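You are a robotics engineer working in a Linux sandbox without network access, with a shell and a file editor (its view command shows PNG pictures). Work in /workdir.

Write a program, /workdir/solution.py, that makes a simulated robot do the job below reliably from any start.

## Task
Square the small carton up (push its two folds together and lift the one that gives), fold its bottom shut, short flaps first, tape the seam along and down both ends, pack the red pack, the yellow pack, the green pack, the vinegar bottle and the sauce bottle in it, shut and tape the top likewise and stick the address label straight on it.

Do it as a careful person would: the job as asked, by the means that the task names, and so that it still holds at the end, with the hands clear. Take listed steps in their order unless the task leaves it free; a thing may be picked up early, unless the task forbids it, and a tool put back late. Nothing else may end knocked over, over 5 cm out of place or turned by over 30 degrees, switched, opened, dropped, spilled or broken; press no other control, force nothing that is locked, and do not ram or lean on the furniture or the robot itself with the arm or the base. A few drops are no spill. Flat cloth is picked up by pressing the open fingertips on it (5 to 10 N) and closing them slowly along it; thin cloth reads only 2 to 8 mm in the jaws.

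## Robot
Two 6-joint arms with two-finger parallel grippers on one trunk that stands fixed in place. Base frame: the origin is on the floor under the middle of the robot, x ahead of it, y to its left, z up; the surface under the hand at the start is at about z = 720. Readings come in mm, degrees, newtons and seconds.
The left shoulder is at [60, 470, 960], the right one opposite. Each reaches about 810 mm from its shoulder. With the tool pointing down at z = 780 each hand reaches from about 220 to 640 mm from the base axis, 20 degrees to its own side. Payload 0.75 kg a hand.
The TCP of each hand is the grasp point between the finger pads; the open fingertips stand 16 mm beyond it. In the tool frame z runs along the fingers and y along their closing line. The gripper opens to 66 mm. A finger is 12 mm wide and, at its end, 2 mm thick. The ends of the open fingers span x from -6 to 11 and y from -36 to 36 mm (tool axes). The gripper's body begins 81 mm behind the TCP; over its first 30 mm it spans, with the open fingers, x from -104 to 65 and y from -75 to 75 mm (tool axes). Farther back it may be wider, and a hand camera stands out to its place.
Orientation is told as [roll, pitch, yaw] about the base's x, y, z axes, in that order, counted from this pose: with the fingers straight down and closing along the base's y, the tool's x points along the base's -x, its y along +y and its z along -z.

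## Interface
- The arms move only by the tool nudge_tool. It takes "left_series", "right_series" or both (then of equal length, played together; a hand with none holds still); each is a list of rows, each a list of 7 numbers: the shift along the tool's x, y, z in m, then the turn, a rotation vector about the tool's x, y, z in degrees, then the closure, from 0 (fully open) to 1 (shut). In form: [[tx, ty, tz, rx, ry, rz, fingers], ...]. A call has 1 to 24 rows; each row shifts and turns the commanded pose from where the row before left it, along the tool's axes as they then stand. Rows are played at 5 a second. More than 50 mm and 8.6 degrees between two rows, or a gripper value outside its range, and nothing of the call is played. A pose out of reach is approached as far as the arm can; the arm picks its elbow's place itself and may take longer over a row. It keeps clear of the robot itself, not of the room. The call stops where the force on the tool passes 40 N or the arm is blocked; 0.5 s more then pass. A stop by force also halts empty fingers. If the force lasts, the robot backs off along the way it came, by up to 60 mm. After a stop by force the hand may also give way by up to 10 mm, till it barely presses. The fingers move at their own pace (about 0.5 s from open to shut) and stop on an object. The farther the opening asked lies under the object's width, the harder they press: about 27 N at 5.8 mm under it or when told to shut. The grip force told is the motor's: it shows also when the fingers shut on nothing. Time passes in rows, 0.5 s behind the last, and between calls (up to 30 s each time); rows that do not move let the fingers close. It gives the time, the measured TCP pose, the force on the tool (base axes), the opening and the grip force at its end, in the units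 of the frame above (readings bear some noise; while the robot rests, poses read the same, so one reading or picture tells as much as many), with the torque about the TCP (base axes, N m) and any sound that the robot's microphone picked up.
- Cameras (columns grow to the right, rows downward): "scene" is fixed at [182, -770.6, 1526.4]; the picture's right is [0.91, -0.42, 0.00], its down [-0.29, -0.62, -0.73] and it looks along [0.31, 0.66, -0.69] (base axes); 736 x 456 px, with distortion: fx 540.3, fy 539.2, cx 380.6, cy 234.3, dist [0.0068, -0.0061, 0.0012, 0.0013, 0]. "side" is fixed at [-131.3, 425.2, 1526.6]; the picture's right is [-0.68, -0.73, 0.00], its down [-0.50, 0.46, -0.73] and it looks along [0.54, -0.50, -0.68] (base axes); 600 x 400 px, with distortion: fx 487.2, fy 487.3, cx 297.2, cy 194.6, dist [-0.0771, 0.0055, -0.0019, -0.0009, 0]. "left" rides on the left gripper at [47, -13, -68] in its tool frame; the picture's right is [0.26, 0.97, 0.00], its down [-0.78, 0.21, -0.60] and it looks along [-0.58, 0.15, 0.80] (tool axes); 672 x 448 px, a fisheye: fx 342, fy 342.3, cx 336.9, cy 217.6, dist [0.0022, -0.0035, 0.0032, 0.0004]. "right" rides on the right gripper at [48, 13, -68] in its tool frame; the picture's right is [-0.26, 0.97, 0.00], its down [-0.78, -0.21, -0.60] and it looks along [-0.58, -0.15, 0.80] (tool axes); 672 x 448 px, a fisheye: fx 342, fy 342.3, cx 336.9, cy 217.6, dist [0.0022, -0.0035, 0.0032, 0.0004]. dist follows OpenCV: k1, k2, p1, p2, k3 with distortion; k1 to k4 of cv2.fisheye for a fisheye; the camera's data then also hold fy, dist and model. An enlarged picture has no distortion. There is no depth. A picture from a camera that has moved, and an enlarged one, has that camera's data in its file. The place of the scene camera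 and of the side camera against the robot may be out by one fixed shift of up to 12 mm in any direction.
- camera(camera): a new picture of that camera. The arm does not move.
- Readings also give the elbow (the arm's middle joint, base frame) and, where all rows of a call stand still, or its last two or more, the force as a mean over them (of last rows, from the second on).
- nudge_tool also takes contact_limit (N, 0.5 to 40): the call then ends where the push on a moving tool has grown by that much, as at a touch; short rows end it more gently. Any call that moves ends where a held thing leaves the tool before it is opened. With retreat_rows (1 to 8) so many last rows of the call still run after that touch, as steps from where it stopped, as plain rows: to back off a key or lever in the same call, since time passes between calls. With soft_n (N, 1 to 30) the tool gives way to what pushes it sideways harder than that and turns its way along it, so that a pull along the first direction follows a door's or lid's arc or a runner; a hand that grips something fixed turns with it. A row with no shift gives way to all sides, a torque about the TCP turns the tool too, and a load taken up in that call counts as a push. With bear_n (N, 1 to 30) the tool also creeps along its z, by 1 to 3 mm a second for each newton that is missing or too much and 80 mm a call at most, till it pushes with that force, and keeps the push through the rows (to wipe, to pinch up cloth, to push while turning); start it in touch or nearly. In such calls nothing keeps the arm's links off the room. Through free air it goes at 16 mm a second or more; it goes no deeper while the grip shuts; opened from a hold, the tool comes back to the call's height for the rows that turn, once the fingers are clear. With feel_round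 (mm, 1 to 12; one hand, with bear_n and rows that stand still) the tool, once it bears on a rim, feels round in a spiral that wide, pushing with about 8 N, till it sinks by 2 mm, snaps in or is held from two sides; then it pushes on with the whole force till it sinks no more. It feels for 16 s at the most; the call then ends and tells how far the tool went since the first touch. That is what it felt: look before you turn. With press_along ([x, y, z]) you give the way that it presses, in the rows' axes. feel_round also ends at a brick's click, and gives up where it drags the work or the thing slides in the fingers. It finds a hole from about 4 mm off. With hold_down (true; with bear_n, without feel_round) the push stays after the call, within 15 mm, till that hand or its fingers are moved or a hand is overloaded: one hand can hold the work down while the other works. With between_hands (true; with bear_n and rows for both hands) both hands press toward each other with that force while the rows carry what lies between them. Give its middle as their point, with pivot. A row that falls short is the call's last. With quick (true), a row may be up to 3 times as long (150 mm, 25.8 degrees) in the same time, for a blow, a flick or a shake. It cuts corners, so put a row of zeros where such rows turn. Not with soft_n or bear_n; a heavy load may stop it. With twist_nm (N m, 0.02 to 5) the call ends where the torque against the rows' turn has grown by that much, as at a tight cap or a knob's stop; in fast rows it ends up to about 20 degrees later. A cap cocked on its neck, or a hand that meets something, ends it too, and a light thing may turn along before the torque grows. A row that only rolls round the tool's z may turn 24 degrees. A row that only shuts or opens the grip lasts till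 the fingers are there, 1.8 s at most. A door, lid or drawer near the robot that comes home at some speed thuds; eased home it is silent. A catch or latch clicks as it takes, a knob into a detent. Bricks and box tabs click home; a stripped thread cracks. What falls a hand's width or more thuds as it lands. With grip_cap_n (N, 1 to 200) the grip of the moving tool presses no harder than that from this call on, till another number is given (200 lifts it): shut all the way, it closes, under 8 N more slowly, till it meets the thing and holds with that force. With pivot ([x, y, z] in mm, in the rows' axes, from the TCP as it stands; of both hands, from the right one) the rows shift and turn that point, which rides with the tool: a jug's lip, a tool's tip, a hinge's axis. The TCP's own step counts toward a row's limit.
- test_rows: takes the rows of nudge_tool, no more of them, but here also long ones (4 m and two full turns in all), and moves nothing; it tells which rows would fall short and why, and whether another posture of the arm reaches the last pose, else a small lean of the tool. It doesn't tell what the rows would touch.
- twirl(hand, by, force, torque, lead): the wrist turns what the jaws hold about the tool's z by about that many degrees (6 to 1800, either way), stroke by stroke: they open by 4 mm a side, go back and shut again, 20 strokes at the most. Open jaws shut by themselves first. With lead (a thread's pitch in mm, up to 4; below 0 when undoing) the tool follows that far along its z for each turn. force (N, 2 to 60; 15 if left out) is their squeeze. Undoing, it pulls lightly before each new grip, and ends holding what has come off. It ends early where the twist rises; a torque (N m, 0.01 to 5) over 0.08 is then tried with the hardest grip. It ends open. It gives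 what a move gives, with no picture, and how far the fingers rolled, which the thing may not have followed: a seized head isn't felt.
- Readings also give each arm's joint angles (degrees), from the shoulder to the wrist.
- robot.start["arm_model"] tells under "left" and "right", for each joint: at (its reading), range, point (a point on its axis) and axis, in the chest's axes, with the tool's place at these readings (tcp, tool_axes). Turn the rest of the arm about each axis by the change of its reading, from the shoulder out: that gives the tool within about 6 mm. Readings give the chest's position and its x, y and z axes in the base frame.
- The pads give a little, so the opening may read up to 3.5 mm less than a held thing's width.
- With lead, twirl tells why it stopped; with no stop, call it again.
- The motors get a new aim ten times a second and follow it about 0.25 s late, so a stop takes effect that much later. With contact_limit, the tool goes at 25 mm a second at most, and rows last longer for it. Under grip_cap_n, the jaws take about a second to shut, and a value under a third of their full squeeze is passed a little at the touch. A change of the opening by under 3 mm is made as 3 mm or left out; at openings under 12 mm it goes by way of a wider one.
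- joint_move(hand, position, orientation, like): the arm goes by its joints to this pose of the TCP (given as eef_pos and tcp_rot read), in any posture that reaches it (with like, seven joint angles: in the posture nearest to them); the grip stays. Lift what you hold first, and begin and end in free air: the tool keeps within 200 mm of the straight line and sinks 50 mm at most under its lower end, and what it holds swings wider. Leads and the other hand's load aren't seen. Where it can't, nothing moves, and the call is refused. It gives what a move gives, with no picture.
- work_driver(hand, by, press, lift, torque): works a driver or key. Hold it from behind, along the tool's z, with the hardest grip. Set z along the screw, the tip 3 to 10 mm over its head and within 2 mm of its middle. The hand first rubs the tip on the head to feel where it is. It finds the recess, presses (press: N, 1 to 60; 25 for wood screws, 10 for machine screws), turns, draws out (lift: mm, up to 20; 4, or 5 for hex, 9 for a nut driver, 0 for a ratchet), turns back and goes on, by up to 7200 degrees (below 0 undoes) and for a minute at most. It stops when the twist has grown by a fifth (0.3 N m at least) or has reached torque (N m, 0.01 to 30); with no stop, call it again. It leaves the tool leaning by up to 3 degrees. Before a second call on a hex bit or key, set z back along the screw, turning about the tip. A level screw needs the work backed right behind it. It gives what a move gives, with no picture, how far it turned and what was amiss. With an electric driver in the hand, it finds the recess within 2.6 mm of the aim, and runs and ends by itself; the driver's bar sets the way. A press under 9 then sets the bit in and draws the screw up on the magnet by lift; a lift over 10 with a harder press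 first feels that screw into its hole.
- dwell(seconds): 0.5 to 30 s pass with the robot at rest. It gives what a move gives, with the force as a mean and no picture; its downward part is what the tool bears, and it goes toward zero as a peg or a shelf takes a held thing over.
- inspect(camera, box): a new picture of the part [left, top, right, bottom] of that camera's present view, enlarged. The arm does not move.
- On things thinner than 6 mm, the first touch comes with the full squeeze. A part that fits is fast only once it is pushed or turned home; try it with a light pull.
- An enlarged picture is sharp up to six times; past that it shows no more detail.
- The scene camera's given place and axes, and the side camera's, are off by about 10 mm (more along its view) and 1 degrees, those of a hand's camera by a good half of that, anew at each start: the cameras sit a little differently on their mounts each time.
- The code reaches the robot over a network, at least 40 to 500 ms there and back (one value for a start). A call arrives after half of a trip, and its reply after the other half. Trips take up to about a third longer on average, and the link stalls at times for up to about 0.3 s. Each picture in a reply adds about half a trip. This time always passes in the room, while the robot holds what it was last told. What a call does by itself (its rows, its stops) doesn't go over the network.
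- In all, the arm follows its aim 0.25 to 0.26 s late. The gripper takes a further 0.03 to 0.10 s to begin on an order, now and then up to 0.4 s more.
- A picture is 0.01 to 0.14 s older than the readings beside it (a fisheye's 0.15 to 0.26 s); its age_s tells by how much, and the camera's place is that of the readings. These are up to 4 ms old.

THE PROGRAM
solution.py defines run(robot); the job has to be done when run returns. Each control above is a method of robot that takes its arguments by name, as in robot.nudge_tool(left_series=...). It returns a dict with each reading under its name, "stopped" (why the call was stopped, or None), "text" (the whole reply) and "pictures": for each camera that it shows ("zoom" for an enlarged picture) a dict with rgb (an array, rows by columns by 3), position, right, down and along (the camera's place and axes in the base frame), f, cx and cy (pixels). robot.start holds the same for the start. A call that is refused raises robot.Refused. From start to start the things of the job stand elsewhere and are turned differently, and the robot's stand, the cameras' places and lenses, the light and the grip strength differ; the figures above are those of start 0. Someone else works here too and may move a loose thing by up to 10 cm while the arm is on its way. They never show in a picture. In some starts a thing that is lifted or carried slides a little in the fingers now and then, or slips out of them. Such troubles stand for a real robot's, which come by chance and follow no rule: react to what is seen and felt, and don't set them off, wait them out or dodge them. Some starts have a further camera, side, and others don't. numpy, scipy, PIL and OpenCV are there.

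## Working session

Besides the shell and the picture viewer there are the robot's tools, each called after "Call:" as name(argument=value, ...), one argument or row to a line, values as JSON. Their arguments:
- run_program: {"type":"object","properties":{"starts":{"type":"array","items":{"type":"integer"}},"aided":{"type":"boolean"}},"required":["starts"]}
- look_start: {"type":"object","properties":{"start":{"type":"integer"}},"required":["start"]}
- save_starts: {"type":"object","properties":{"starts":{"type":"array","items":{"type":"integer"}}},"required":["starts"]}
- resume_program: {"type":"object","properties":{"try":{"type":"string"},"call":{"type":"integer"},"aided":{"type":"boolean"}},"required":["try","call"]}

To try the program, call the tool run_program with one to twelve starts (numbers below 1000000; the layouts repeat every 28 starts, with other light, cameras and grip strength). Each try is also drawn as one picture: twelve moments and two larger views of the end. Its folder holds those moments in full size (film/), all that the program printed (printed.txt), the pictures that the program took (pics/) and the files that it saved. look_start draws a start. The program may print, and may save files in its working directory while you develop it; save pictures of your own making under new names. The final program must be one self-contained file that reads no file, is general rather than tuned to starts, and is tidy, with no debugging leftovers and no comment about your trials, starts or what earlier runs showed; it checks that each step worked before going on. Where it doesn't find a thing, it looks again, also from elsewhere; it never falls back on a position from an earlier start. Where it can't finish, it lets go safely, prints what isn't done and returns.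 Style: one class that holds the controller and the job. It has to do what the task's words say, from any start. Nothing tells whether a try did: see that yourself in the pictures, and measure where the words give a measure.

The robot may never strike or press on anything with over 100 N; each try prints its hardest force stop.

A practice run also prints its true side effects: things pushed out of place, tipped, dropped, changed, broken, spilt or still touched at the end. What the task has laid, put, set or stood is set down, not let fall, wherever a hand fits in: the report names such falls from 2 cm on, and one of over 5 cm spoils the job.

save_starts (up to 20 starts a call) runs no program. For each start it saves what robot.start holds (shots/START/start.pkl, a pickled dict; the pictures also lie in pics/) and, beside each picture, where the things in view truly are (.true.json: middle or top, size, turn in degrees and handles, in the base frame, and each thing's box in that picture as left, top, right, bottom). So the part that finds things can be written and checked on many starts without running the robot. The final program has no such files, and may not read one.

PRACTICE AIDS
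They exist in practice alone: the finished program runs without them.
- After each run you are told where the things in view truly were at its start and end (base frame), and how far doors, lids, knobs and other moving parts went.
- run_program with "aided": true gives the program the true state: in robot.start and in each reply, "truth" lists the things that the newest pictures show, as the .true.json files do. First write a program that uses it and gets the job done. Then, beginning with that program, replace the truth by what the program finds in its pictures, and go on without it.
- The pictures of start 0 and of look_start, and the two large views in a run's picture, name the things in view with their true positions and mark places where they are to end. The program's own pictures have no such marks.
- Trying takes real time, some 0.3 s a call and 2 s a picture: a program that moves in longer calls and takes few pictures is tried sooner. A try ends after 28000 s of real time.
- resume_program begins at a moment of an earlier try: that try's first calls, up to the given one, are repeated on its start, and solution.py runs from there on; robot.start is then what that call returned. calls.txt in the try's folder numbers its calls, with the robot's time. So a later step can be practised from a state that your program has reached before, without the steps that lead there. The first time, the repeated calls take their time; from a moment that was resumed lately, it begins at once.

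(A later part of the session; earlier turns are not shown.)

```bash
cd /workdir; cat dev.py kin.py arm.py gunlib.py solution.py
```

```text
"""Development helpers (not part of the final program)."""
import numpy as np, json, pickle
from scipy.spatial.transform import Rotation as Rot
np.set_printoptions(precision=1,suppress=True,linewidth=160)
R0=np.diag([-1.,1,-1])
def unit(v):
    v=np.asarray(v,float); return v/np.linalg.norm(v)
def rpy2R(r): return Rot.from_euler('xyz',r,degrees=True).as_matrix()@R0
def R2rpy(R): return Rot.from_matrix(R@R0).as_euler('xyz',degrees=True)
def rv(v): return Rot.from_rotvec(v,degrees=True).as_matrix()
def Rz(a): return rv([0,0,a])
def Ry(a): return rv([0,a,0])
def Rx(a): return rv([a,0,0])
def logR(R): return Rot.from_matrix(R).as_rotvec(degrees=True)
def frame(z,y=None,x=None):
    z=unit(z)
    if y is not None:
        y=unit(np.asarray(y,float)-z*(z@y)); x=np.cross(y,z)
    else:
        x=unit(np.asarray(x,float)-z*(z@x)); y=np.cross(z,x)
    return np.column_stack([x,y,z])
class Dev:
    def __init__(s,robot,cmd=None):
        s.robot=robot; s.r=robot.start; s.n=0
        s.cmd={h:s.pose(h) for h in('left','right')}
        s.grip={h:(0. if s.r[h+'_width']>64 else 1-s.r[h+'_width']/66 if s.r[h+'_gripper_force']<2 else 1.) for h in('left','right')}
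        s.T={}; s.upd(s.r)
    def upd(s,r):
        for t in r.get('truth',[]): s.T[t['name']]=t
    def pose(s,h): return np.array(s.r[h+'_eef_pos'],float),rpy2R(s.r[h+'_tcp_rot'])
    def rows(s,h,way,grip):
        p,R=s.cmd[h]; out=[]
        for (q,Q),g in zip(way,grip):
            out.append([*(R.T@(q-p)/1000),*logR(R.T@Q),g]); p,R=q,Q
        return [[float(x) for x in r] for r in out]
    def path(s,ways,grips=None,quiet=False,**kw):
        n=len(next(iter(ways.values())))
        for i in range(0,n,24):
            a={}
            for h,w in ways.items():
                g=(grips or {}).get(h,s.grip[h]); g=[g]*n if np.isscalar(g) else g
                a[h+'_series']=s.rows(h,w[i:i+24],g[i:i+24]); s.grip[h]=g[min(i+23,n-1)]
                s.cmd[h]=w[min(i+23,n-1)]
            s.r=s.robot.nudge_tool(**a,**kw); s.upd(s.r)
            if not quiet: s.show(ways)
            if s.r['stopped']:
                for h in ways: s.cmd[h]=s.pose(h)
                break
        return s.r
    def show(s,hands=('left','right')):
        r=s.r
        for h in hands:
            p,R=s.pose(h)
            print(f"t{r['t']:.0f} {h[0]} p{p} e{p-s.cmd[h][0]} er{logR(R@s.cmd[h][1].T)} F{np.array(r[h+'_force'])} w{r[h+'_width']} g{r[h+'_gripper_force']} q{np.array(r[h+'_joint angles']).round().astype(int)}",r['stopped'] or '')
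        for k,v in r.items():
            if not k.startswith(('left_','right_','chest','left j','right j')) and k not in('t','text','stopped','truth','pictures'): print('   ',k,v)
    def go(s,left=None,right=None,step=40,turn=7,grips=None,**kw):
        tg={h:v for h,v in(('left',left),('right',right)) if v is not None}; n=1
        for h,(p,R) in list(tg.items()):
            p0,Ra=s.cmd[h]; p=p0 if p is None else np.array(p,float); R=Ra if R is None else R; tg[h]=(p,R)
            n=max(n,int(np.ceil(np.linalg.norm(p-p0)/step)),int(np.ceil(np.linalg.norm(logR(Ra.T@R))/turn)))
        ways={}
        for h,(p,R) in tg.items():
            p0,Ra=s.cmd[h]; w=logR(Ra.T@R)
            ways[h]=[(p0+(p-p0)*k/n,Ra@rv(w*k/n)) for k in range(1,n+1)]
        return s.path(ways,grips,**kw)
    def setgrip(s,h,g,n=3,**kw): return s.path({h:[s.cmd[h]]*n},{h:g},**kw)
    def cam(s,c):
        r=s.robot.camera(camera=c); s.upd(r); return r
    def zoom(s,c,box):
        r=s.robot.inspect(camera=c,box=[int(b) for b in box]); s.upd(r); return r
    def zoomat(s,c,P,half):
        cam=s.robot.start['pictures'][c] if c in s.robot.start.get('pictures',{}) and c in('scene','side') else CAMS[c]
        u,v=project(cam,[P])[0]; H,W=cam['rgb'].shape[:2]
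        return s.zoom(c,[max(0,u-half*1.6),max(0,v-half),min(W,u+half*1.6),min(H,v+half)])
    def truth(s,*keys):
        for t in s.r.get('truth',[]):
            if any(k in t['name'] for k in keys): print('   ',{k:v for k,v in t.items() if k not in('box','moves','shut_open','handles')})
CAMS={}
def project(cam,P):
    P=np.atleast_2d(np.asarray(P,float))-np.array(cam['position'])
    X=P@np.array([cam['right'],cam['down'],cam['along']]).T
    x,y=X[:,0]/X[:,2],X[:,1]/X[:,2]; m=cam.get('model'); f=cam['f']; fy=cam.get('fy',f)
    if m=='fisheye':
        r=np.hypot(X[:,0],X[:,1]); th=np.arctan2(r,X[:,2]); k=cam['dist']
        td=th*(1+k[0]*th**2+k[1]*th**4+k[2]*th**6+k[3]*th**8); x,y=X[:,0]/r*td,X[:,1]/r*td
    elif m=='radial':
        k1,k2,p1,p2,k3=cam['dist']; r2=x*x+y*y; d=1+k1*r2+k2*r2**2+k3*r2**3
        x,y=x*d+2*p1*x*y+p2*(r2+2*x*x),y*d+p1*(r2+2*y*y)+2*p2*x*y
    return np.column_stack([f*x+cam['cx'],fy*y+cam['cy']])
def settle(d,tg,n=2,tol=1.5,**kw):
    """tg: hand->(p,R); move and correct by the readings"""
    d.go(**tg,quiet=True,**kw)
    for i in range(n):
        new={}
        for h,(p,R) in tg.items():
            q,Q=d.pose(h); e=np.array(p)-q; er=logR(R@Q.T)
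            if np.linalg.norm(e)>tol or np.linalg.norm(er)>1: new[h]=(d.cmd[h][0]+e*.8,rv(er*.8)@d.cmd[h][1])
        if not new: break
        d.go(**new,quiet=True)
    for h,(p,R) in tg.items():
        q,Q=d.pose(h); print('settled',h,q,'err',q-p,logR(Q@R.T),'cmd-',d.cmd[h][0]-p,'F',np.array(d.r[h+'_force']))
def ang(d):
    print('    ',{t['name'].replace('small carton ',''):t['now'] for t in d.r.get('truth',[]) if 'now' in t},[(t['centre'],t['yaw'],t['tilt']) for t in d.r.get('truth',[]) if t['name']=='small carton'])
import sys as _sys
def tolog():
    _sys.stdout=open('log.txt','w',buffering=1)
def ang(d):
    sh=lambda n:''.join(w[0] for w in n.split()[2:])
    print('    ',' '.join(f"{sh(t['name'])}:{t['now']:.1f}" for t in sorted(d.r.get('truth',[]),key=lambda t:t['name']) if 'now' in t),[(t['centre'],t['yaw'],t['tilt']) for t in d.r.get('truth',[]) if t['name']=='small carton'])
Z=np.array([0,0,1.])
import numpy as np
from dev import *
L1=np.hypot(300,59.55); A1=np.degrees(np.arctan2(59.55,300)); L2=300.; L3=199.7
SIDE={'left':1,'right':-1}
def q6(r,h): return np.array(r[h+'_joint angles'],float)[[0,1,3,4,5,6]]
def chain(h,q):
    """joint points, axes, tcp, R"""
    s=SIDE[h]; S=np.array([60,470.*s,960])
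    A=Rz(-s*q[0]); B=A@Ry(q[1]); E=S+B@[59.55,0,300]
    C=B@Ry(q[2]-90); W=E+C@[L2,0,0]
    D=C@Rx(SG[h][0]*q[3]); F=D@Ry(q[4]); G=F@Rx(SG[h][1]*q[5])
    R=np.column_stack([-G[:,2],G[:,1],G[:,0]])
    pts=[S,S,E,W,W,W]; ax=[-s*Z,A[:,1],A[:,1],SG[h][0]*C[:,0],D[:,1],SG[h][1]*F[:,0]]
    return np.array(pts),np.array(ax),W+L3*G[:,0],R
SG={'left':(-1,-1),'right':(1,1)}
def fk(h,q): return chain(h,q)[2:]
def ik(h,p,R,like=None):
    s=SIDE[h]; W=np.array(p)-L3*R[:,2]-[60,470*s,960]
    az=np.degrees(np.arctan2(W[1],W[0])); r=np.hypot(W[0],W[1]); d=np.hypot(r,W[2])
    if d>L1+L2: return None
    el=np.degrees(np.arctan2(W[2],r)); a=np.degrees(np.arccos((L1*L1+d*d-L2*L2)/(2*L1*d))); b=np.degrees(np.arccos((L2*L2+d*d-L1*L1)/(2*L2*d)))
    q2=90-(el+a)-A1; q3=90-q2-(el-b)
    C=Rz(az)@Ry(q2+q3-90); G=np.column_stack([R[:,2],R[:,1],-R[:,0]]); M=C.T@G
    q5=np.degrees(np.arccos(np.clip(M[0,0],-1,1))); q4=np.degrees(np.arctan2(M[1,0],-M[2,0])); q6_=np.degrees(np.arctan2(M[0,1],M[0,2]))
    w=lambda x:(x+180)%360-180
    c=[np.array([-s*az,q2,q3,SG[h][0]*w(q4+k),sg*q5,SG[h][1]*w(q6_+k)]) for k,sg in((0,1),(180,-1))]
    return c[0] if like is None else min(c,key=lambda x:np.abs(x-like)[3:].sum())
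def jac(h,q):
    P,A,t,R=chain(h,q)
    return np.vstack([np.cross(A,t-P).T/1000,A.T])
LO=np.array([-175,-104,2,-175,-105,-175.]); HI=np.array([175,70,178,175,126,175.])
from kin import *
KP=np.array([81,300,350,60,100,30.])
FR=np.array([.2,.68,.5,.25,.22,.18])
def grav(h,q):
    P,A,t,R=chain(h,q); g=np.array([0,0,-9.81]); tq=lambda pt,n:np.array([A[i]@np.cross((pt-P[i])/1000,g) if i<n else 0 for i in range(6)])
    return np.array([tq(P[2],2),tq(P[3],3),tq(P[3]+R[:,2]*100,6),tq(P[3]-R[:,0]*30,6)])
SAG=np.array([[0,0,0,0,0,0],[0,0,.277,0,0,0],[0,.208,-.101,.406,.246,0],[0,0,0,0,0,.134]])
def sag(h,q): return (grav(h,q)*SAG).sum(0)
class Bot(Dev):
    def __init__(s,robot,state=None):
        Dev.__init__(s,robot)
        s.des={h:s.pose(h) for h in SIDE}; s.sgn={h:np.zeros(6) for h in SIDE}; s.bias={h:np.zeros(6) for h in SIDE}; s.log=[]
        s.qd={h:s.q(h) for h in SIDE}; s.calls=0; s.push={h:np.zeros(3) for h in SIDE}
        if state: s.__dict__.update(state)
    def state(s): return {k:__import__('copy').deepcopy(getattr(s,k)) for k in('cmd','des','sgn','bias','qd','grip','T','push')}
    def q(s,h): return ik(h,*s.pose(h),q6(s.r,h))
    def jmove(s,h,p,R,like=None):
        q=ik(h,p,R,like); pc,Rc=fk(h,q-sag(h,q)-s.bias[h])
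        s.r=s.robot.joint_move(hand=h,position=[float(x) for x in pc],orientation=[float(x) for x in R2rpy(Rc)],like=[float(x) for x in np.insert(q,2,0)])
        s.cmd[h]=(pc,Rc); s.des[h]=(np.array(p,float),R); s.qd[h]=s.q(h); s.sgn[h]=np.zeros(6); s.upd(s.r)
    def follow(s,ways,grips=None,free=True,say=False,push=None,**kw):
        cw={}
        for h,w in ways.items():
            qp=s.q(h) if free else s.qd[h]; sg=s.sgn[h]; out=[]
            F0=s.push[h]; F1=np.array((push or {}).get(h,F0),float); s.push[h]=F1
            for k,(p,R) in enumerate(w):
                q=ik(h,p,R,qp)
                assert q is not None,('unreachable',h,p)
                if (q<LO).any() or (q>HI).any(): print('LIMIT',h,q)
                sg=np.clip(sg+(q-qp)/.15,-1,1); qp=q
                F=F0+(F1-F0)*(k+1)/len(w); J=jac(h,q)
                out.append(fk(h,q+FR*sg-sag(h,q)-s.bias[h]+np.degrees((J[:3].T@F+J[3:].T@np.cross(R[:,2]*.016,F))/KP)))
            cw[h]=out; s.sgn[h]=sg; s.qd[h]=qp; s.des[h]=w[-1]
        r=s.path(cw,grips,quiet=True,**kw)
        for h in ways:
            e=s.q(h)-s.qd[h]; s.log.append((h,s.qd[h],s.sgn[h],e+s.bias[h]))
            if r['stopped']: s.push[h]=np.zeros(3); s.des[h]=s.pose(h); s.qd[h]=s.q(h); s.sgn[h]=np.zeros(6)
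            elif free and not any('reach' in k for k in r) and np.abs(e).max()<1.5: s.bias[h]=s.bias[h]+s.gain*e
        if say or r['stopped']: s.say(ways)
        return r
    gain=.4
    def say(s,hands):
        r=s.r
        for h in hands:
            p,R=s.pose(h)
            print(f"t{r['t']:.0f} {h[0]} p{p} e{p-s.des[h][0]} er{logR(R@s.des[h][1].T)} F{np.array(r[h+'_force'])} w{r[h+'_width']} g{r[h+'_gripper_force']:.0f} q{s.q(h).round().astype(int)}")
        if r['stopped']: print('   STOP',r['stopped'][:150])
        for k,v in r.items():
            if not k.startswith(('left_','right_','chest','left j','right j','stop')) and k not in('t','text','truth','pictures'): print('   ',k,v)
    def line(s,h,p,R,n):
        p0,Ra=s.des[h]; w=logR(Ra.T@R)
        return [(p0+(p-p0)*k/n,Ra@rv(w*k/n)) for k in range(1,n+1)]
    def to(s,left=None,right=None,step=32,turn=5.5,grips=None,**kw):
        tg={h:v for h,v in(('left',left),('right',right)) if v is not None}; n=kw.pop('n',1)
        for h,(p,R) in list(tg.items()):
            p0,Ra=s.des[h]; p=p0 if p is None else np.array(p,float); R=Ra if R is None else R; tg[h]=(p,R)
            n=max(n,int(np.ceil(np.linalg.norm(p-p0)/step)),int(np.ceil(np.linalg.norm(logR(Ra.T@R))/turn)))
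        return s.follow({h:s.line(h,p,R,n) for h,(p,R) in tg.items()},grips,**kw)
    def by(s,left=None,right=None,**kw):
        return s.to(**{h:(s.des[h][0]+v,None) for h,v in(('left',left),('right',right)) if v is not None},**kw)
    def home(s):
        for h in SIDE: s.jmove(h,s.pose(h)[0]+Z*20,R0)
CAMPOS={'left':np.array([47,-13,-68.]),'right':np.array([48,13,-68.])}
def lookpose(h,eye,target,up=None,px_up=18):
    """tool pose that puts the camera at eye, target px_up degrees above the picture's middle; up = direction of the tool's +x"""
    s=SIDE[h]; ca=unit([-.58,.15*s,.8]); ca=Ry(px_up)@ca
    R=frame(np.array(target,float)-eye,x=np.array(up if up is not None else [-1,0,0.],float))@frame(ca,x=np.array([1.,0,0])).T
    return np.array(eye,float)-R@CAMPOS[h],R
def handzoom(d,h,P,half):
    p,R=d.pose(h); s=SIDE[h]
    cam=dict(position=p+R@CAMPOS[h],right=R@unit([.26*s,.97,0]),down=R@unit([-.78,.21*s,-.6]),along=R@unit([-.58,.15*s,.8]),f=342,cx=336.9,cy=217.6,model='fisheye',dist=[0,0,0,0])
    u,v=project(cam,[P])[0]
    return d.zoom(h,[max(0,u-half),max(0,v-half),min(672,u+half),min(448,v+half)])
from arm import *
def gun(d):
    for t in d.r.get('truth',[]):
        if 'tape' in t['name'] or 'strip' in t['name']: print('    ',{k:v for k,v in t.items() if k not in('box','size')})
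BETA=37
def gun_in_tool(beta=BETA):
    c,s=np.cos(np.radians(beta)),np.sin(np.radians(beta))
    return np.column_stack([[-c,0,s],[0,1,0],[-s,0,-c]])
GT=gun_in_tool(); GRIP=np.array([-48,-14,-4.]); ROLLER=np.array([140.5,-49.5,0])
def gunpose(P,e,move):
    """tool pose for roller centre P, handle elevation e over the direction of travel `move` (level)"""
    m=unit(move); e=np.radians(e); a=-(m*np.cos(e)+Z*np.sin(e)); b=-m*np.sin(e)+Z*np.cos(e)
    G=np.column_stack([a,b,np.cross(a,b)]); return np.array(P,float)+G@(GRIP-ROLLER),G@GT.T
def roller(d):
    p,R=d.pose('right'); return p+R@GT@(ROLLER-GRIP)
def grab(d):
    g=d.T['red tape gun']; G=Rz(g['yaw']); p=np.array(g['centre'],float)+G@GRIP; R=G@GT.T
    d.to(right=(p+Z*70,R)); d.to(right=(p+Z*50,R)); d.to(right=(p+Z*2,R),step=12,say=1)
    d.setgrip('right',1,5); gun(d)
    d.by(right=Z*30,step=8,say=1,free=False,push={'right':Z*3.7}); gun(d)
    d.by(right=Z*170,step=20,say=1,free=False); gun(d)
import sys,os; sys.path.insert(0,'/workdir')
from arm import *
def run(robot):
    tolog(); d=Bot(robot); d.home(); hl=1.5; hr=9
    c=d.T['small carton']; C=np.array(c['centre'],float); a=np.radians(c['yaw']); u=np.array([np.cos(a),np.sin(a),0]); w=np.cross(Z,u)
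    L=C-110*u+w*45; Rr=C+260*u; L[2]=Rr[2]=720
    tl=np.array([2,-2,16.]); tr=np.array([2,-33,16.])
    def P(l,r,ll=30,lr=10):
        RL=frame(rv(w*-ll)@-Z,y=-u); RR=frame(rv(w*lr)@-Z,y=-u)
        return dict(left=(l-RL@tl,RL),right=(r-RR@tr,RR))
    def tips():
        a,A=d.pose('left'); b,B=d.pose('right'); return a+A@tl,b+B@tr
    d.to(**P(L-u*14+Z*70,Rr+u*14+Z*70),n=4,grips={'left':1}); d.to(**P(L-u*14+Z*25,Rr+u*14+Z*25));d.to(**P(L-u*14+Z*15,Rr+u*14+Z*15));d.to(**P(L-u*14+Z*10,Rr+u*14+Z*10))
    d.to(**P(L-u*14+Z*-3,Rr+u*14+Z*-3),free=False,step=4)
    zl,zr=[t[2]-720 for t in tips()]; print('table',zl,zr)
    L=L+Z*(zl+hl); Rr=Rr+Z*(zr+hr)
    d.to(**P(L-u*14+Z*8,Rr+u*14+Z*8))
    d.to(**P(L-u*10,Rr+u*10),step=5)
    d.to(**P(L,Rr),n=4,free=False,push={'left':u*2,'right':-u*2}); t=tips(); print(t)
    d.to(**P(L,Rr),n=3,free=False,push={'left':u*10,'right':-u*10})
    d.to(**P(L,Rr+Z*18),n=4,free=False)
    d.to(**P(L,Rr+Z*18),n=4,free=False,push={'left':u*25,'right':-u*25}); ang(d)
    def at(th):
        t=np.radians(th); return L+u*(150*(1-np.cos(t))),Rr+Z*(150*np.sin(t)-5.2)
    for th,F,ll,lr in ((11,20,30,13),(16,16,30,15),(25,12,30,15),(40,7,30,15),(55,4,30,15),(70,3,35,12),(80,2,42,10),(88,2,47,10)):
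        d.to(**P(*at(th),ll=ll,lr=lr),n=5,free=False,push={'left':u*F,'right':-u*F},say=1); print(th,tips()); ang(d)
    l,r=at(88)
    d.to(right=P(l,r-Z*6,lr=8)['right'],n=4,free=False,push={'right':-u*2-Z*7},say=1); ang(d)
    d.to(left=P(l-u*25+Z*15,r,ll=47)['left'],free=False,push={'left':u*0}); ang(d)
    d.to(left=([400,230,1000],R0),free=False); ang(d)
    pickle.dump((d.state(),r-Z*6,u,w),open('/workdir/st.pkl','wb'))
    d.cam('scene')
    for th in range(100,131,10):
        t=np.radians(th); d.to(right=P(l,r-Z*6+u*150*np.cos(t)+Z*150*(np.sin(t)-1),lr=8)['right'],n=3,free=False,push={'right':-u*1-Z*3},say=1); print(th); ang(d)
    d.cam('scene')
    for th in (120,110,100,90):
        t=np.radians(th); d.to(right=P(l,r+u*(150*np.cos(t)+5)+Z*(150*(np.sin(t)-1)+4),lr=8)['right'],n=3,free=False,push={'right':u*0}); print(th); ang(d)
    d.by(right=u*25+Z*5);ang(d); d.by(right=Z*60); ang(d); d.r=robot.dwell(seconds=10); ang(d); d.cam('scene')
```

View /workdir/start0/pics/000_scene.png

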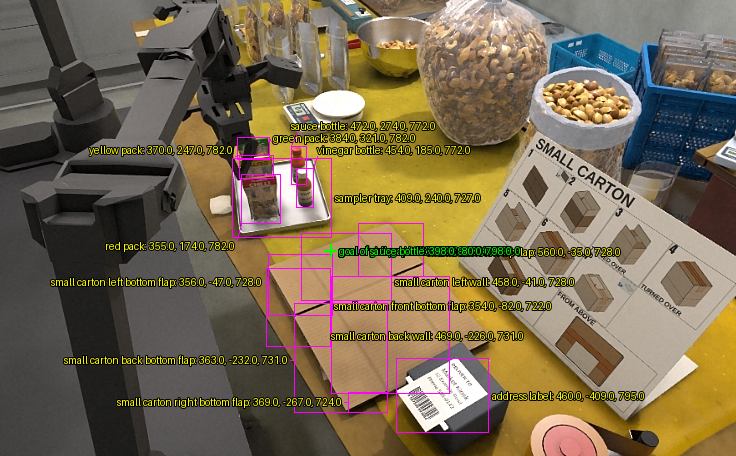

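View /workdir/view/lay0.png

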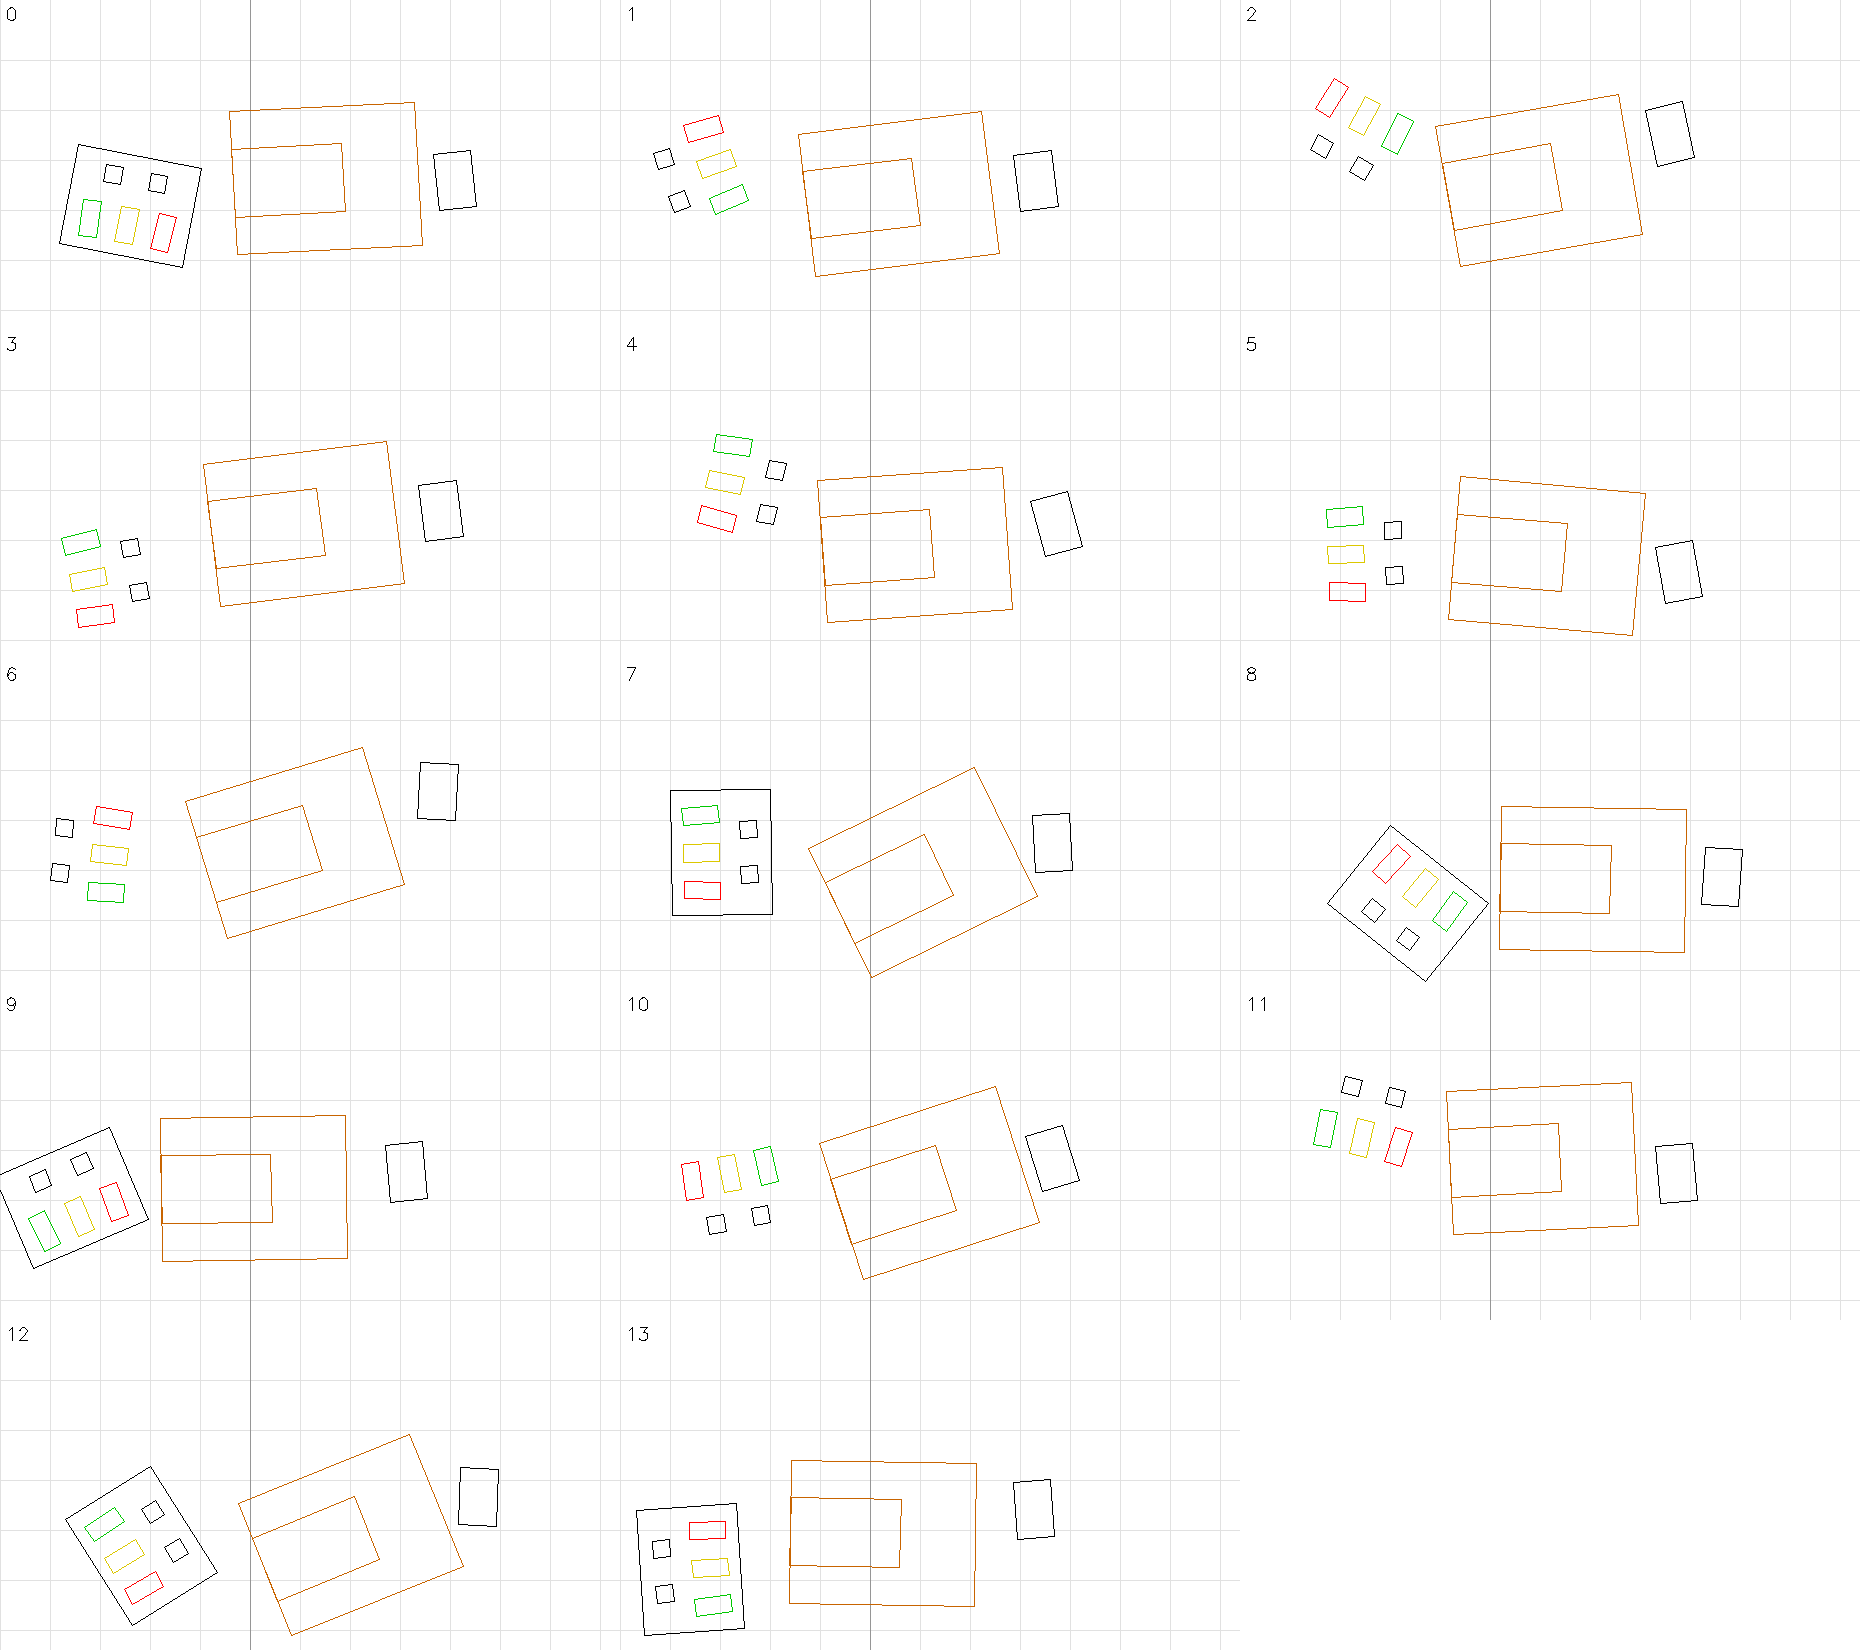

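View /workdir/runs/026_start13/film.png

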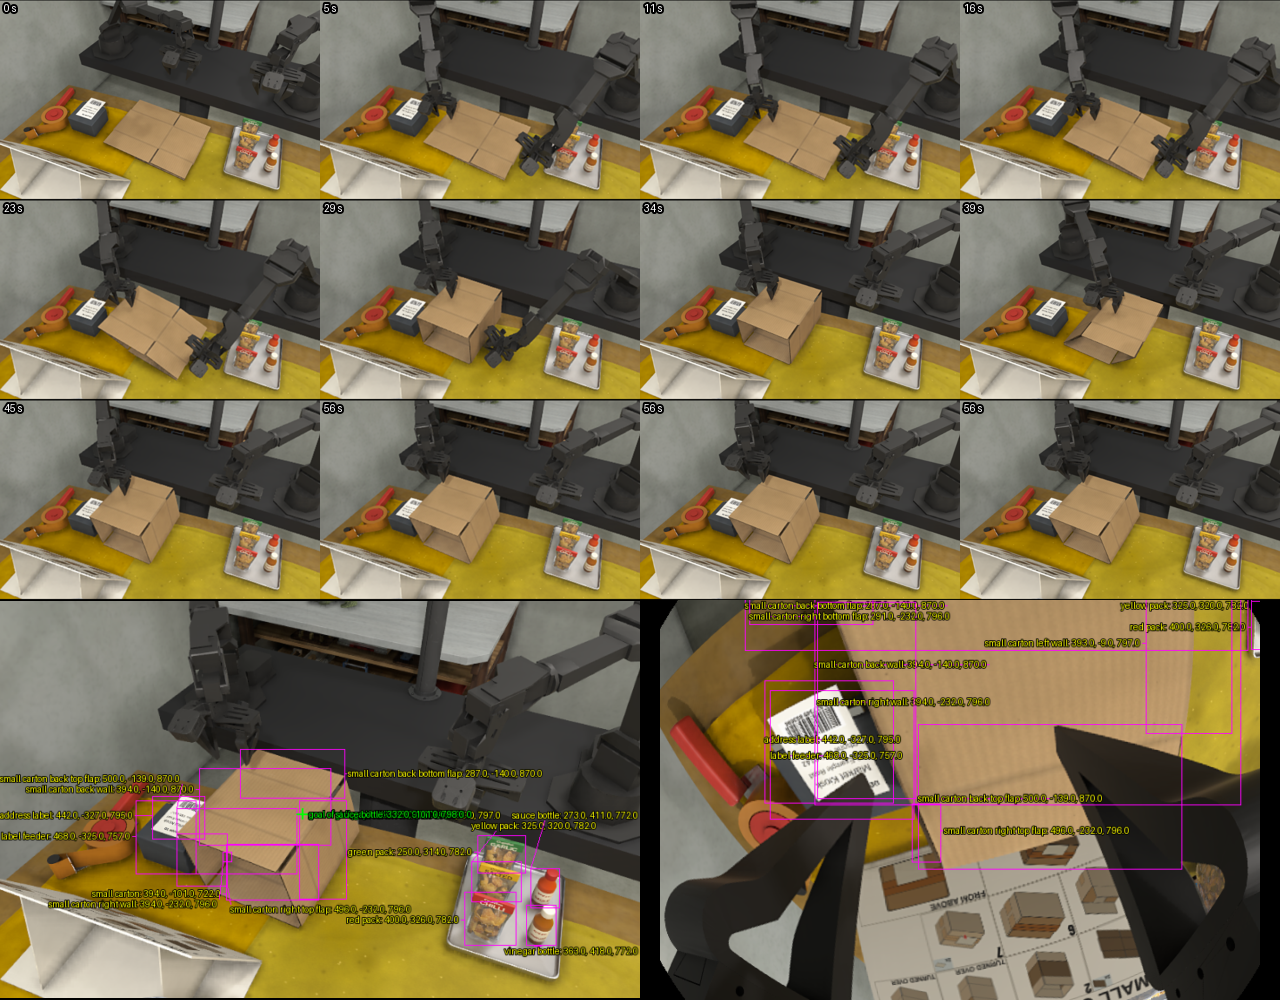

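```bash
cd /workdir; cat runs/026_start13/log.txt; cat runs/026_start13/calls.txt | tail -30; cat tools/*.sh tools/*.py; ls shots/13 shots/13/pics; cat shots/13/pics/000_scene.true.json
```

```text
table 1.3641089574568923 2.1407373084017536
(array([443.5, 160.4, 724.2]), array([ 391.2, -210.3,  731.2]))
     bbf:0.0 btf:0.0 bw:171.6 ftf:0.0 ltf:0.0 lw:8.4 rbf:-0.0 rw:8.4 [([397.0, 50.0, 722.0], -92.0, 0)]
t18 l p[448.9 168.3 737.2] e[3.9 2.2 1.5] er[-0.2 -0.1  0.6] F[-0.3 20.7  2.6] w0.0 g24 q[ 27  43  98  50  36 -14]
t18 r p[ 385.9 -178.2  773.5] e[-8.1  3.2 -4.1] er[-0.4  0.8 -0.6] F[  1.4 -14.3  -1.3] w66.0 g0 q[ 37  31 106  17  37  26]
11 (array([446.9, 158.5, 724.4]), array([ 382.8, -206.8,  750.7]))
     bbf:0.0 btf:0.0 bw:170.7 ftf:0.0 ltf:0.0 lw:9.3 rbf:-0.0 rw:9.3 [([396.0, 50.0, 722.0], -94.0, 0)]
t19 l p[450.2 167.6 737.4] e[5.2 4.5 1.7] er[-0.2 -0.1  1. ] F[ 0.3 14.9 -0.1] w0.0 g24 q[ 27  43  98  50  36 -13]
t19 r p[ 387.6 -178.2  787.9] e[-6.3  4.1 -3.4] er[ 0.   0.7 -0.2] F[  2.1 -10.3  -2.1] w66.0 g0 q[ 36  29 107  20  38  22]
16 (array([448.2, 157.8, 724.6]), array([ 384.7, -205.9,  763.9]))
     bbf:0.0 btf:0.0 bw:166.5 ftf:0.0 ltf:0.0 lw:13.5 rbf:-0.0 rw:13.5 [([398.0, 49.0, 723.0], -94.0, 0)]
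t21 l p[451.2 162.8 737. ] e[6.4 8.  1.3] er[-0.1  0.2  1.5] F[-3.2 15.4  4.3] w0.0 g24 q[ 28  43  97  49  36 -11]
t21 r p[ 391.4 -180.2  811.2] e[-2.5  2.1 -2.1] er[ 0.1  0.3 -0. ] F[ -2.5 -11.5  -3.2] w66.0 g0 q[ 36  26 106  19  41  23]
25 (array([449.2, 153. , 724.2]), array([ 388.8, -207.9,  787.2]))
     bbf:0.0 btf:0.0 bw:166.5 ftf:0.0 ltf:0.0 lw:13.5 rbf:-0.0 rw:13.5 [([399.0, 44.0, 729.0], -93.0, 4)]
t22 l p[456.4 149.9 736.9] e[11.9 16.1  1.2] er[ 0.1 -0.3  1.7] F[-3.6 15.5  4.1] w0.0 g24 q[29 44 94 48 35 -8]
t22 r p[ 394.7 -185.1  845. ] e[ 0.8 -2.8 -1.4] er[-0.1  0.3 -0.4] F[-2.  -8.7 -1.5] w66.0 g0 q[ 35  22 105  17  46  25]
40 (array([454.6, 140.2, 724. ]), array([ 391.9, -212.8,  821.1]))
     bbf:0.0 btf:0.0 bw:166.8 ftf:0.0 ltf:0.0 lw:13.3 rbf:-0.0 rw:13.3 [([404.0, 32.0, 740.0], -93.0, 10)]
t24 l p[465.3 132.7 737.2] e[21.3 27.8  1.5] er[ 0.3 -0.6  2.6] F[-5.9 17.5  8. ] w0.0 g24 q[31 46 90 45 36 -3]
t24 r p[ 399.9 -192.7  871.6] e[  6.  -10.4  -1.2] er[-0.5  0.2 -1.2] F[ -1.5 -10.1   0.6] w66.0 g0 q[ 34  19 103  15  50  27]
55 (array([463.7, 123. , 724.3]), array([ 396.7, -220.5,  847.9]))
     bbf:0.0 btf:0.0 bw:167.0 ftf:0.0 ltf:0.0 lw:13.0 rbf:-0.0 rw:13.0 [([412.0, 18.0, 748.0], -94.0, 14)]
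t26 l p[459.7  90.6 734.7] e[16.3 19.3 -0.1] er[ 0.1 -0.5  2.1] F[-2.4  6.8  0.8] w0.0 g24 q[34 49 86 54 35 -8]
t26 r p[ 397.8 -188.3  890. ] e[ 3.8 -7.3  0.6] er[-0.4  0.  -0.8] F[ 0.3 -3.8 -0.8] w66.0 g0 q[ 36  18 100  11  55  32]
70 (array([458. ,  79.8, 722.7]), array([ 394.9, -217.3,  867.7]))
     bbf:-0.0 btf:-0.0 bw:125.1 ftf:0.0 ltf:0.0 lw:55.0 rbf:-0.0 rw:54.9 [([406.0, -31.0, 729.0], -94.0, 4)]
t27 l p[442.5  50.1 733.3] e[-0.5  2.7 -0.1] er[0.2 0.3 0.3] F[-2.7  4.8  0.2] w0.0 g24 q[ 37  52  84  67  36 -17]
t27 r p[ 396.2 -180.6  899.7] e[ 2.2 -0.3  4.6] er[ 0.4 -0.5 -0.2] F[-3.6 -5.6  0.8] w66.0 g0 q[37 18 98  9 58 34]
80 (array([440.3,  38. , 722.7]), array([ 393.8, -210.1,  878. ]))
     bbf:0.0 btf:0.0 bw:100.2 ftf:0.0 ltf:0.0 lw:79.8 rbf:-0.0 rw:79.8 [([394.0, -77.0, 725.0], -90.0, 1)]
t29 l p[442.9  30.4 732.5] e[0.3 2.9 0.2] er[ 0.1  0.2 -0. ] F[-3.2  6.   0.7] w0.0 g25 q[ 37  54  82  75  38 -24]
t29 r p[ 395.  -178.8  901.2] e[1.  1.5 3.9] er[ 0.4 -0.4  0. ] F[ 0.2 -1.6 -1.3] w66.0 g0 q[37 18 98  9 58 34]
88 (array([440.6,  17.4, 723. ]), array([ 392.6, -208.3,  879.5]))
     bbf:0.0 btf:0.0 bw:91.3 ftf:0.0 ltf:0.0 lw:88.7 rbf:-0.0 rw:88.7 [([394.0, -97.0, 725.0], -91.0, 1)]
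t30 r p[ 397.  -179.4  895.6] e[3.  0.1 5.3] er[ 0.3 -0.9  0.2] F[-2.4 -4.2 14.7] w66.0 g0 q[38 19 97  7 58 36]
     bbf:0.0 btf:0.0 bw:89.9 ftf:0.0 ltf:0.0 lw:90.1 rbf:-0.0 rw:90.1 [([394.0, -98.0, 723.0], -91.0, 1)]
     bbf:0.0 btf:0.0 bw:90.6 lbf:0.0 ltf:0.0 lw:89.4 rbf:-0.0 rw:89.4 [([394.0, -98.0, 722.0], -90.0, 0)]
     bbf:0.0 btf:0.0 bw:90.4 ftf:0.0 lw:89.6 rbf:-0.0 rw:89.6 [([394.0, -98.0, 722.0], -90.0, 0)]
t35 r p[ 397.1 -153.2  894. ] e[2.7 0.3 6. ] er[ 0.2 -0.8  0.4] F[-1.  -1.9  9.2] w66.0 g0 q[41 22 92  7 60 38]
100
     bbf:0.0 btf:0.0 bw:80.7 ftf:0.0 lw:99.3 rbf:-0.0 rtf:-0.0 rw:99.3 [([394.0, -98.0, 722.0], -90.0, 0)]
t36 r p[ 397.3 -126.1  887.8] e[2.4 2.2 6.6] er[ 0.5 -1.1  0.3] F[-1.2 -0.5  6.4] w65.7 g0 q[43 26 88  6 60 41]
110
     bbf:0.0 btf:0.0 bw:69.9 ftf:0.0 lw:110.1 rbf:-0.0 rtf:-0.0 rw:110.1 [([394.0, -98.0, 722.0], -90.0, 0)]
t38 r p[ 397.3 -100.3  876.1] e[2.  4.3 5.9] er[ 0.6 -1.1  0.3] F[-0.8 -0.5  6.3] w65.7 g0 q[46 30 84  6 60 44]
120
     bbf:0.0 btf:0.0 bw:59.0 ftf:0.0 lw:121.0 rbf:-0.0 rtf:-0.0 rw:121.0 [([394.0, -98.0, 722.0], -90.0, 0)]
t39 r p[390.9 -76.2 859. ] e[-4.8  6.9  3.8] er[ 0.4 -0.7  1. ] F[-2.8 -0.4  4.9] w65.7 g0 q[48 34 80  6 60 45]
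130
     bbf:0.0 btf:0.0 bw:47.3 fbf:1.0 lw:132.7 rbf:-0.0 rtf:-0.0 rw:132.7 [([394.0, -98.0, 722.0], -90.0, 0)]
120
     bbf:0.0 btf:0.0 bw:62.7 ftf:0.0 lw:117.3 rbf:-0.0 rtf:-0.0 rw:117.3 [([393.0, -102.0, 722.0], -90.0, 0)]
110
     bbf:0.0 btf:0.0 bw:72.1 ftf:0.0 lw:107.9 rbf:-0.0 rtf:-0.0 rw:107.9 [([393.0, -102.0, 722.0], -90.0, 0)]
100
     bbf:0.0 btf:0.0 bw:82.3 ftf:0.0 lw:97.7 rbf:-0.0 rtf:-0.0 rw:97.7 [([394.0, -101.0, 722.0], -90.0, 0)]
90
     bbf:0.0 btf:0.0 bw:92.0 lw:88.0 rbf:-0.0 rtf:-0.0 rw:88.0 [([394.0, -101.0, 722.0], -90.0, 0)]
     bbf:0.0 btf:0.0 bw:103.2 lw:76.8 rbf:-0.0 rtf:-0.0 rw:76.8 [([394.0, -101.0, 722.0], -90.0, 0)]
     bbf:0.0 btf:0.0 bw:104.9 lw:75.1 rbf:-0.0 rtf:-0.0 rw:75.1 [([394.0, -101.0, 722.0], -90.0, 0)]
     bbf:0.0 btf:0.0 bw:104.9 lw:75.1 rbf:-0.0 rtf:-0.0 rw:75.1 [([394.0, -101.0, 722.0], -90.0, 0)]
9 10.6 s nudge_tool
10 12.0 s nudge_tool
11 13.2 s nudge_tool
12 14.6 s nudge_tool
13 16.1 s nudge_tool
14 17.7 s nudge_tool
15 19.3 s nudge_tool
16 20.9 s nudge_tool
17 22.5 s nudge_tool
18 24.1 s nudge_tool
19 25.8 s nudge_tool
20 27.4 s nudge_tool
21 29.0 s nudge_tool
22 30.4 s nudge_tool
23 31.2 s nudge_tool
24 33.8 s nudge_tool
25 33.9 s camera
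26 35.2 s nudge_tool
27 36.4 s nudge_tool
28 37.6 s nudge_tool
29 38.8 s nudge_tool
30 38.9 s camera
31 40.1 s nudge_tool
32 41.3 s nudge_tool
33 42.6 s nudge_tool
34 43.8 s nudge_tool
35 44.6 s nudge_tool
36 45.6 s nudge_tool
37 56.2 s dwell
38 56.3 s camera
#!/bin/bash
# montage of the pictures of the last run: last.sh cols scale [pattern] [run]
cd /workdir; R=${4:-$(ls -d runs/* | sort -V | tail -1)}
python3 tools/montage.py view/m.png $1 $2 $(ls $R/pics/*.png | grep -v '/000_' | grep -E "${3:-.}")
#!/bin/bash
/workdir/tools/log.sh 300 | sed -E 's/(bw|rw):-?[0-9.]+ //g; s/[a-z]{3}:-?0\.[0-9] //g; s/array//g' | sed "s/'name': 'red tape gun', //"
#!/bin/bash
cd /workdir; R=$(ls -d runs/* | sort -V | tail -1); cat $R/log.txt | cut -c1-${1:-220}
import json,glob,numpy as np
def truth(s):
    T={}
    for f in sorted(glob.glob(f'/workdir/shots/{s}/pics/*.true.json')):
        for k,v in json.load(open(f)).items():
            if isinstance(v,list):
                for t in v: T[t['name']]=t
    return T
def corners(t):
    a=np.radians(t['yaw']); u=np.array([np.cos(a),np.sin(a)]); w=np.array([-u[1],u[0]]); c=np.array(t['centre'][:2]); s=t['size']
    return np.array([c+u*s[0]/2*i+w*s[1]/2*j for i,j in((1,1),(1,-1),(-1,-1),(-1,1))])
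import sys
from PIL import Image, ImageDraw
def montage(files, out, cols=2, scale=1.0, labels=None):
    ims=[Image.open(f).convert('RGB') if isinstance(f,str) else Image.fromarray(f) for f in files]
    ims=[i.resize((int(i.width*scale),int(i.height*scale)),Image.LANCZOS) for i in ims]
    w=max(i.width for i in ims);h=max(i.height for i in ims)
    rows=(len(ims)+cols-1)//cols
    M=Image.new('RGB',(w*cols,h*rows))
    for k,i in enumerate(ims):
        d=ImageDraw.Draw(i)
        t=labels[k] if labels else (files[k][-40:] if isinstance(files[k],str) else str(k))
        d.rectangle([0,0,6*len(t)+4,12],fill=(0,0,0)); d.text((2,0),t,fill=(255,255,0))
        M.paste(i,((k%cols)*w,(k//cols)*h))
    M.save(out)
if __name__=='__main__':
    montage(sys.argv[4:],sys.argv[1],int(sys.argv[2]),float(sys.argv[3]))
import sys,json,cv2,numpy as np
sys.path.insert(0,'/workdir')
from dev import *
def loadpic(f):
    c=json.load(open(f[:-4]+'.json')); c['rgb']=cv2.imread(f)[...,::-1].copy(); return c
def ortho(c,O,a,b,ra,rb,s=3,grid=20):
    """picture of the plane O+i*a+j*b; i to the right, j up"""
    i=np.arange(ra[0],ra[1],1/s); j=np.arange(rb[1],rb[0],-1/s); I,J=np.meshgrid(i,j)
    uv=project(c,np.array(O,float)+I.reshape(-1,1)*a+J.reshape(-1,1)*b).reshape(*I.shape,2).astype(np.float32)
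    im=cv2.remap(c['rgb'],uv[...,0],uv[...,1],cv2.INTER_CUBIC)[...,::-1].copy()
    if grid:
        for x in range(int(np.ceil(ra[0]/grid))*grid,int(ra[1]),grid):
            for y in range(int(np.ceil(rb[0]/grid))*grid,int(rb[1]),grid):
                cv2.circle(im,(int((x-ra[0])*s),int((rb[1]-y)*s)),3 if x==0 or y==0 else 1,(255,255,0),-1)
            cv2.putText(im,str(x),(int((x-ra[0])*s)-10,10),0,.35,(255,255,255),1)
        for y in range(int(np.ceil(rb[0]/grid))*grid,int(rb[1]),grid): cv2.putText(im,str(y),(0,int((rb[1]-y)*s)+4),0,.35,(255,255,255),1)
    return im
import numpy as np, cv2
def scatter(series,w=420,h=300,title=''):
    im=np.full((h,w,3),255,np.uint8)
    X=np.concatenate([np.asarray(s[0],float) for s in series]);Y=np.concatenate([np.asarray(s[1],float) for s in series])
    x0,x1,y0,y1=X.min(),X.max()+1e-9,Y.min(),Y.max()+1e-9
    px=lambda x:(40+(np.asarray(x)-x0)/(x1-x0)*(w-50)).astype(int); py=lambda y:(h-20-(np.asarray(y)-y0)/(y1-y0)*(h-40)).astype(int)
    for t in np.linspace(y0,y1,6): cv2.line(im,(40,int(py(t))),(w-10,int(py(t))),(225,)*3); cv2.putText(im,f'{t:.3g}',(0,int(py(t))),0,.33,(0,0,0))
    for t in np.linspace(x0,x1,6): cv2.line(im,(int(px(t)),20),(int(px(t)),h-20),(225,)*3); cv2.putText(im,f'{t:.3g}',(int(px(t))-12,h-6),0,.33,(0,0,0))
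    cols=[(220,0,0),(0,0,220),(0,150,0),(200,120,0),(150,0,150),(0,150,150)]
    for k,s in enumerate(series):
        pts=np.column_stack([px(s[0]),py(s[1])])
        if len(s)>2: cv2.polylines(im,[pts.astype(np.int32)],False,cols[k%6],1)
        for p in pts: cv2.circle(im,tuple(int(v) for v in p),2,cols[k%6],-1)
    cv2.putText(im,title,(60,14),0,.45,(0,0,0)); return im
shots/13:
pics
start.pkl

shots/13/pics:
000_left.json
000_left.png
000_left.true.json
000_right.json
000_right.png
000_right.true.json
000_scene.json
000_scene.png
000_scene.true.json
000_side.json
000_side.png
000_side.true.json
{"time_s": 0.0, "things": [{"name": "small carton", "centre": [396.0, 50.0, 722.0], "size": [220.0, 136.0, 4.0], "yaw": -91.0, "tilt": 0, "foot_top_z": [720.0, 723.0], "box": [362, 318, 473, 378]}, {"name": "red pack", "centre": [400.0, 326.0, 782.0], "size": [72.0, 35.0, 112.0], "yaw": 91.0, "tilt": 0, "foot_top_z": [726.0, 838.0], "box": [534, 334, 593, 395]}, {"name": "small carton inside", "top": [334.0, 52.0, 798.0], "size": [208.0, 138.0], "yaw": -91.0}, {"name": "yellow pack", "centre": [325.0, 320.0, 782.0], "size": [72.0, 35.0, 112.0], "yaw": 94.0, "tilt": 0, "foot_top_z": [726.0, 838.0], "box": [542, 299, 599, 345]}, {"name": "green pack", "centre": [250.0, 314.0, 782.0], "size": [72.0, 35.0, 112.0], "yaw": 97.0, "tilt": 0, "foot_top_z": [726.0, 838.0], "box": [549, 269, 604, 312]}, {"name": "vinegar bottle", "centre": [363.0, 418.0, 772.0], "size": [34.0, 34.0, 92.0], "yaw": 94.0, "tilt": 0, "foot_top_z": [726.0, 818.0], "box": [605, 349, 639, 395]}, {"name": "sauce bottle", "centre": [273.0, 411.0, 772.0], "size": [34.0, 34.0, 92.0], "yaw": 94.0, "tilt": 0, "foot_top_z": [726.0, 818.0], "box": [610, 307, 643, 352]}, {"name": "address label", "centre": [442.0, -327.0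, 795.0], "size": [76.0, 114.0, 0.0], "yaw": -86.0, "tilt": 0, "foot_top_z": [794.0, 796.0], "box": [175, 224, 243, 274]}, {"name": "small carton front bottom flap", "centre": [289.0, 53.0, 722.0], "handles": [[260.0, 89.0, 722.0]], "moves": "turns", "axis": [0.02, 1.0, 0.0], "pivot": [327.0, 52.0, 722.0], "now": 0.0, "shut_open": [90.0, 0.0], "box": [398, 264, 485, 318]}, {"name": "small carton left bottom flap", "centre": [294.0, 88.0, 728.0], "handles": [[264.0, 64.0, 729.0]], "moves": "turns", "axis": [-0.02, -1.0, 0.03], "pivot": [332.0, 87.0, 728.0], "now": 0.0, "shut_open": [90.0, 0.0], "box": [400, 263, 485, 318]}, {"name": "small carton back bottom flap", "centre": [286.0, -97.0, 731.0], "handles": [[255.0, -132.0, 731.0]], "moves": "turns", "axis": [-0.02, -1.0, 0.0], "pivot": [324.0, -98.0, 731.0], "now": 0.0, "shut_open": [90.0, 0.0], "box": [302, 228, 414, 287]}, {"name": "small carton left wall", "centre": [396.0, 85.0, 728.0], "moves": "turns", "axis": [-1.0, 0.02, 0.0], "pivot": [395.0, 10.0, 729.0], "now": 2.0, "shut_open": [90.0, 0.0], "box": [366, 289, 473, 375]}, {"name": "small carton back wall", "centre": [392.0, -100.0, 731.0], "moves": "turns", "axis": [-1.0, 0.02, 0.0], "pivot": [390.0, -210.0, 729.0], "now": 178.0, "shut_open": [90.0, 0.0], "box": [261, 250, 399, 341]}, {"name": "small carton right bottom flap", "centre": [289.0, -132.0, 724.0], "handles": [[260.0, -108.0, 724.0]], "moves": "turns", "axis": [0.02, 1.0, -0.03], "pivot": [327.0, -133.0, 724.0], "now": -0.0, "shut_open": [90.0, 0.0]}, {"name": "sampler tray", "centre": [322.0, 360.0, 727.0], "size": [200.0, 250.0, 15.0], "yaw": 94.0, "tilt": 0, "foot_top_z": [720.0, 735.0], "box": [513, 287, 651, 437]}, {"name": "small carton right wall", "centre": [391.0, -135.0, 724.0], "moves":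 "turns", "axis": [-1.0, 0.02, 0.0], "pivot": [393.0, -60.0, 723.0], "now": 2.0, "shut_open": [90.0, 0.0]}]}
```

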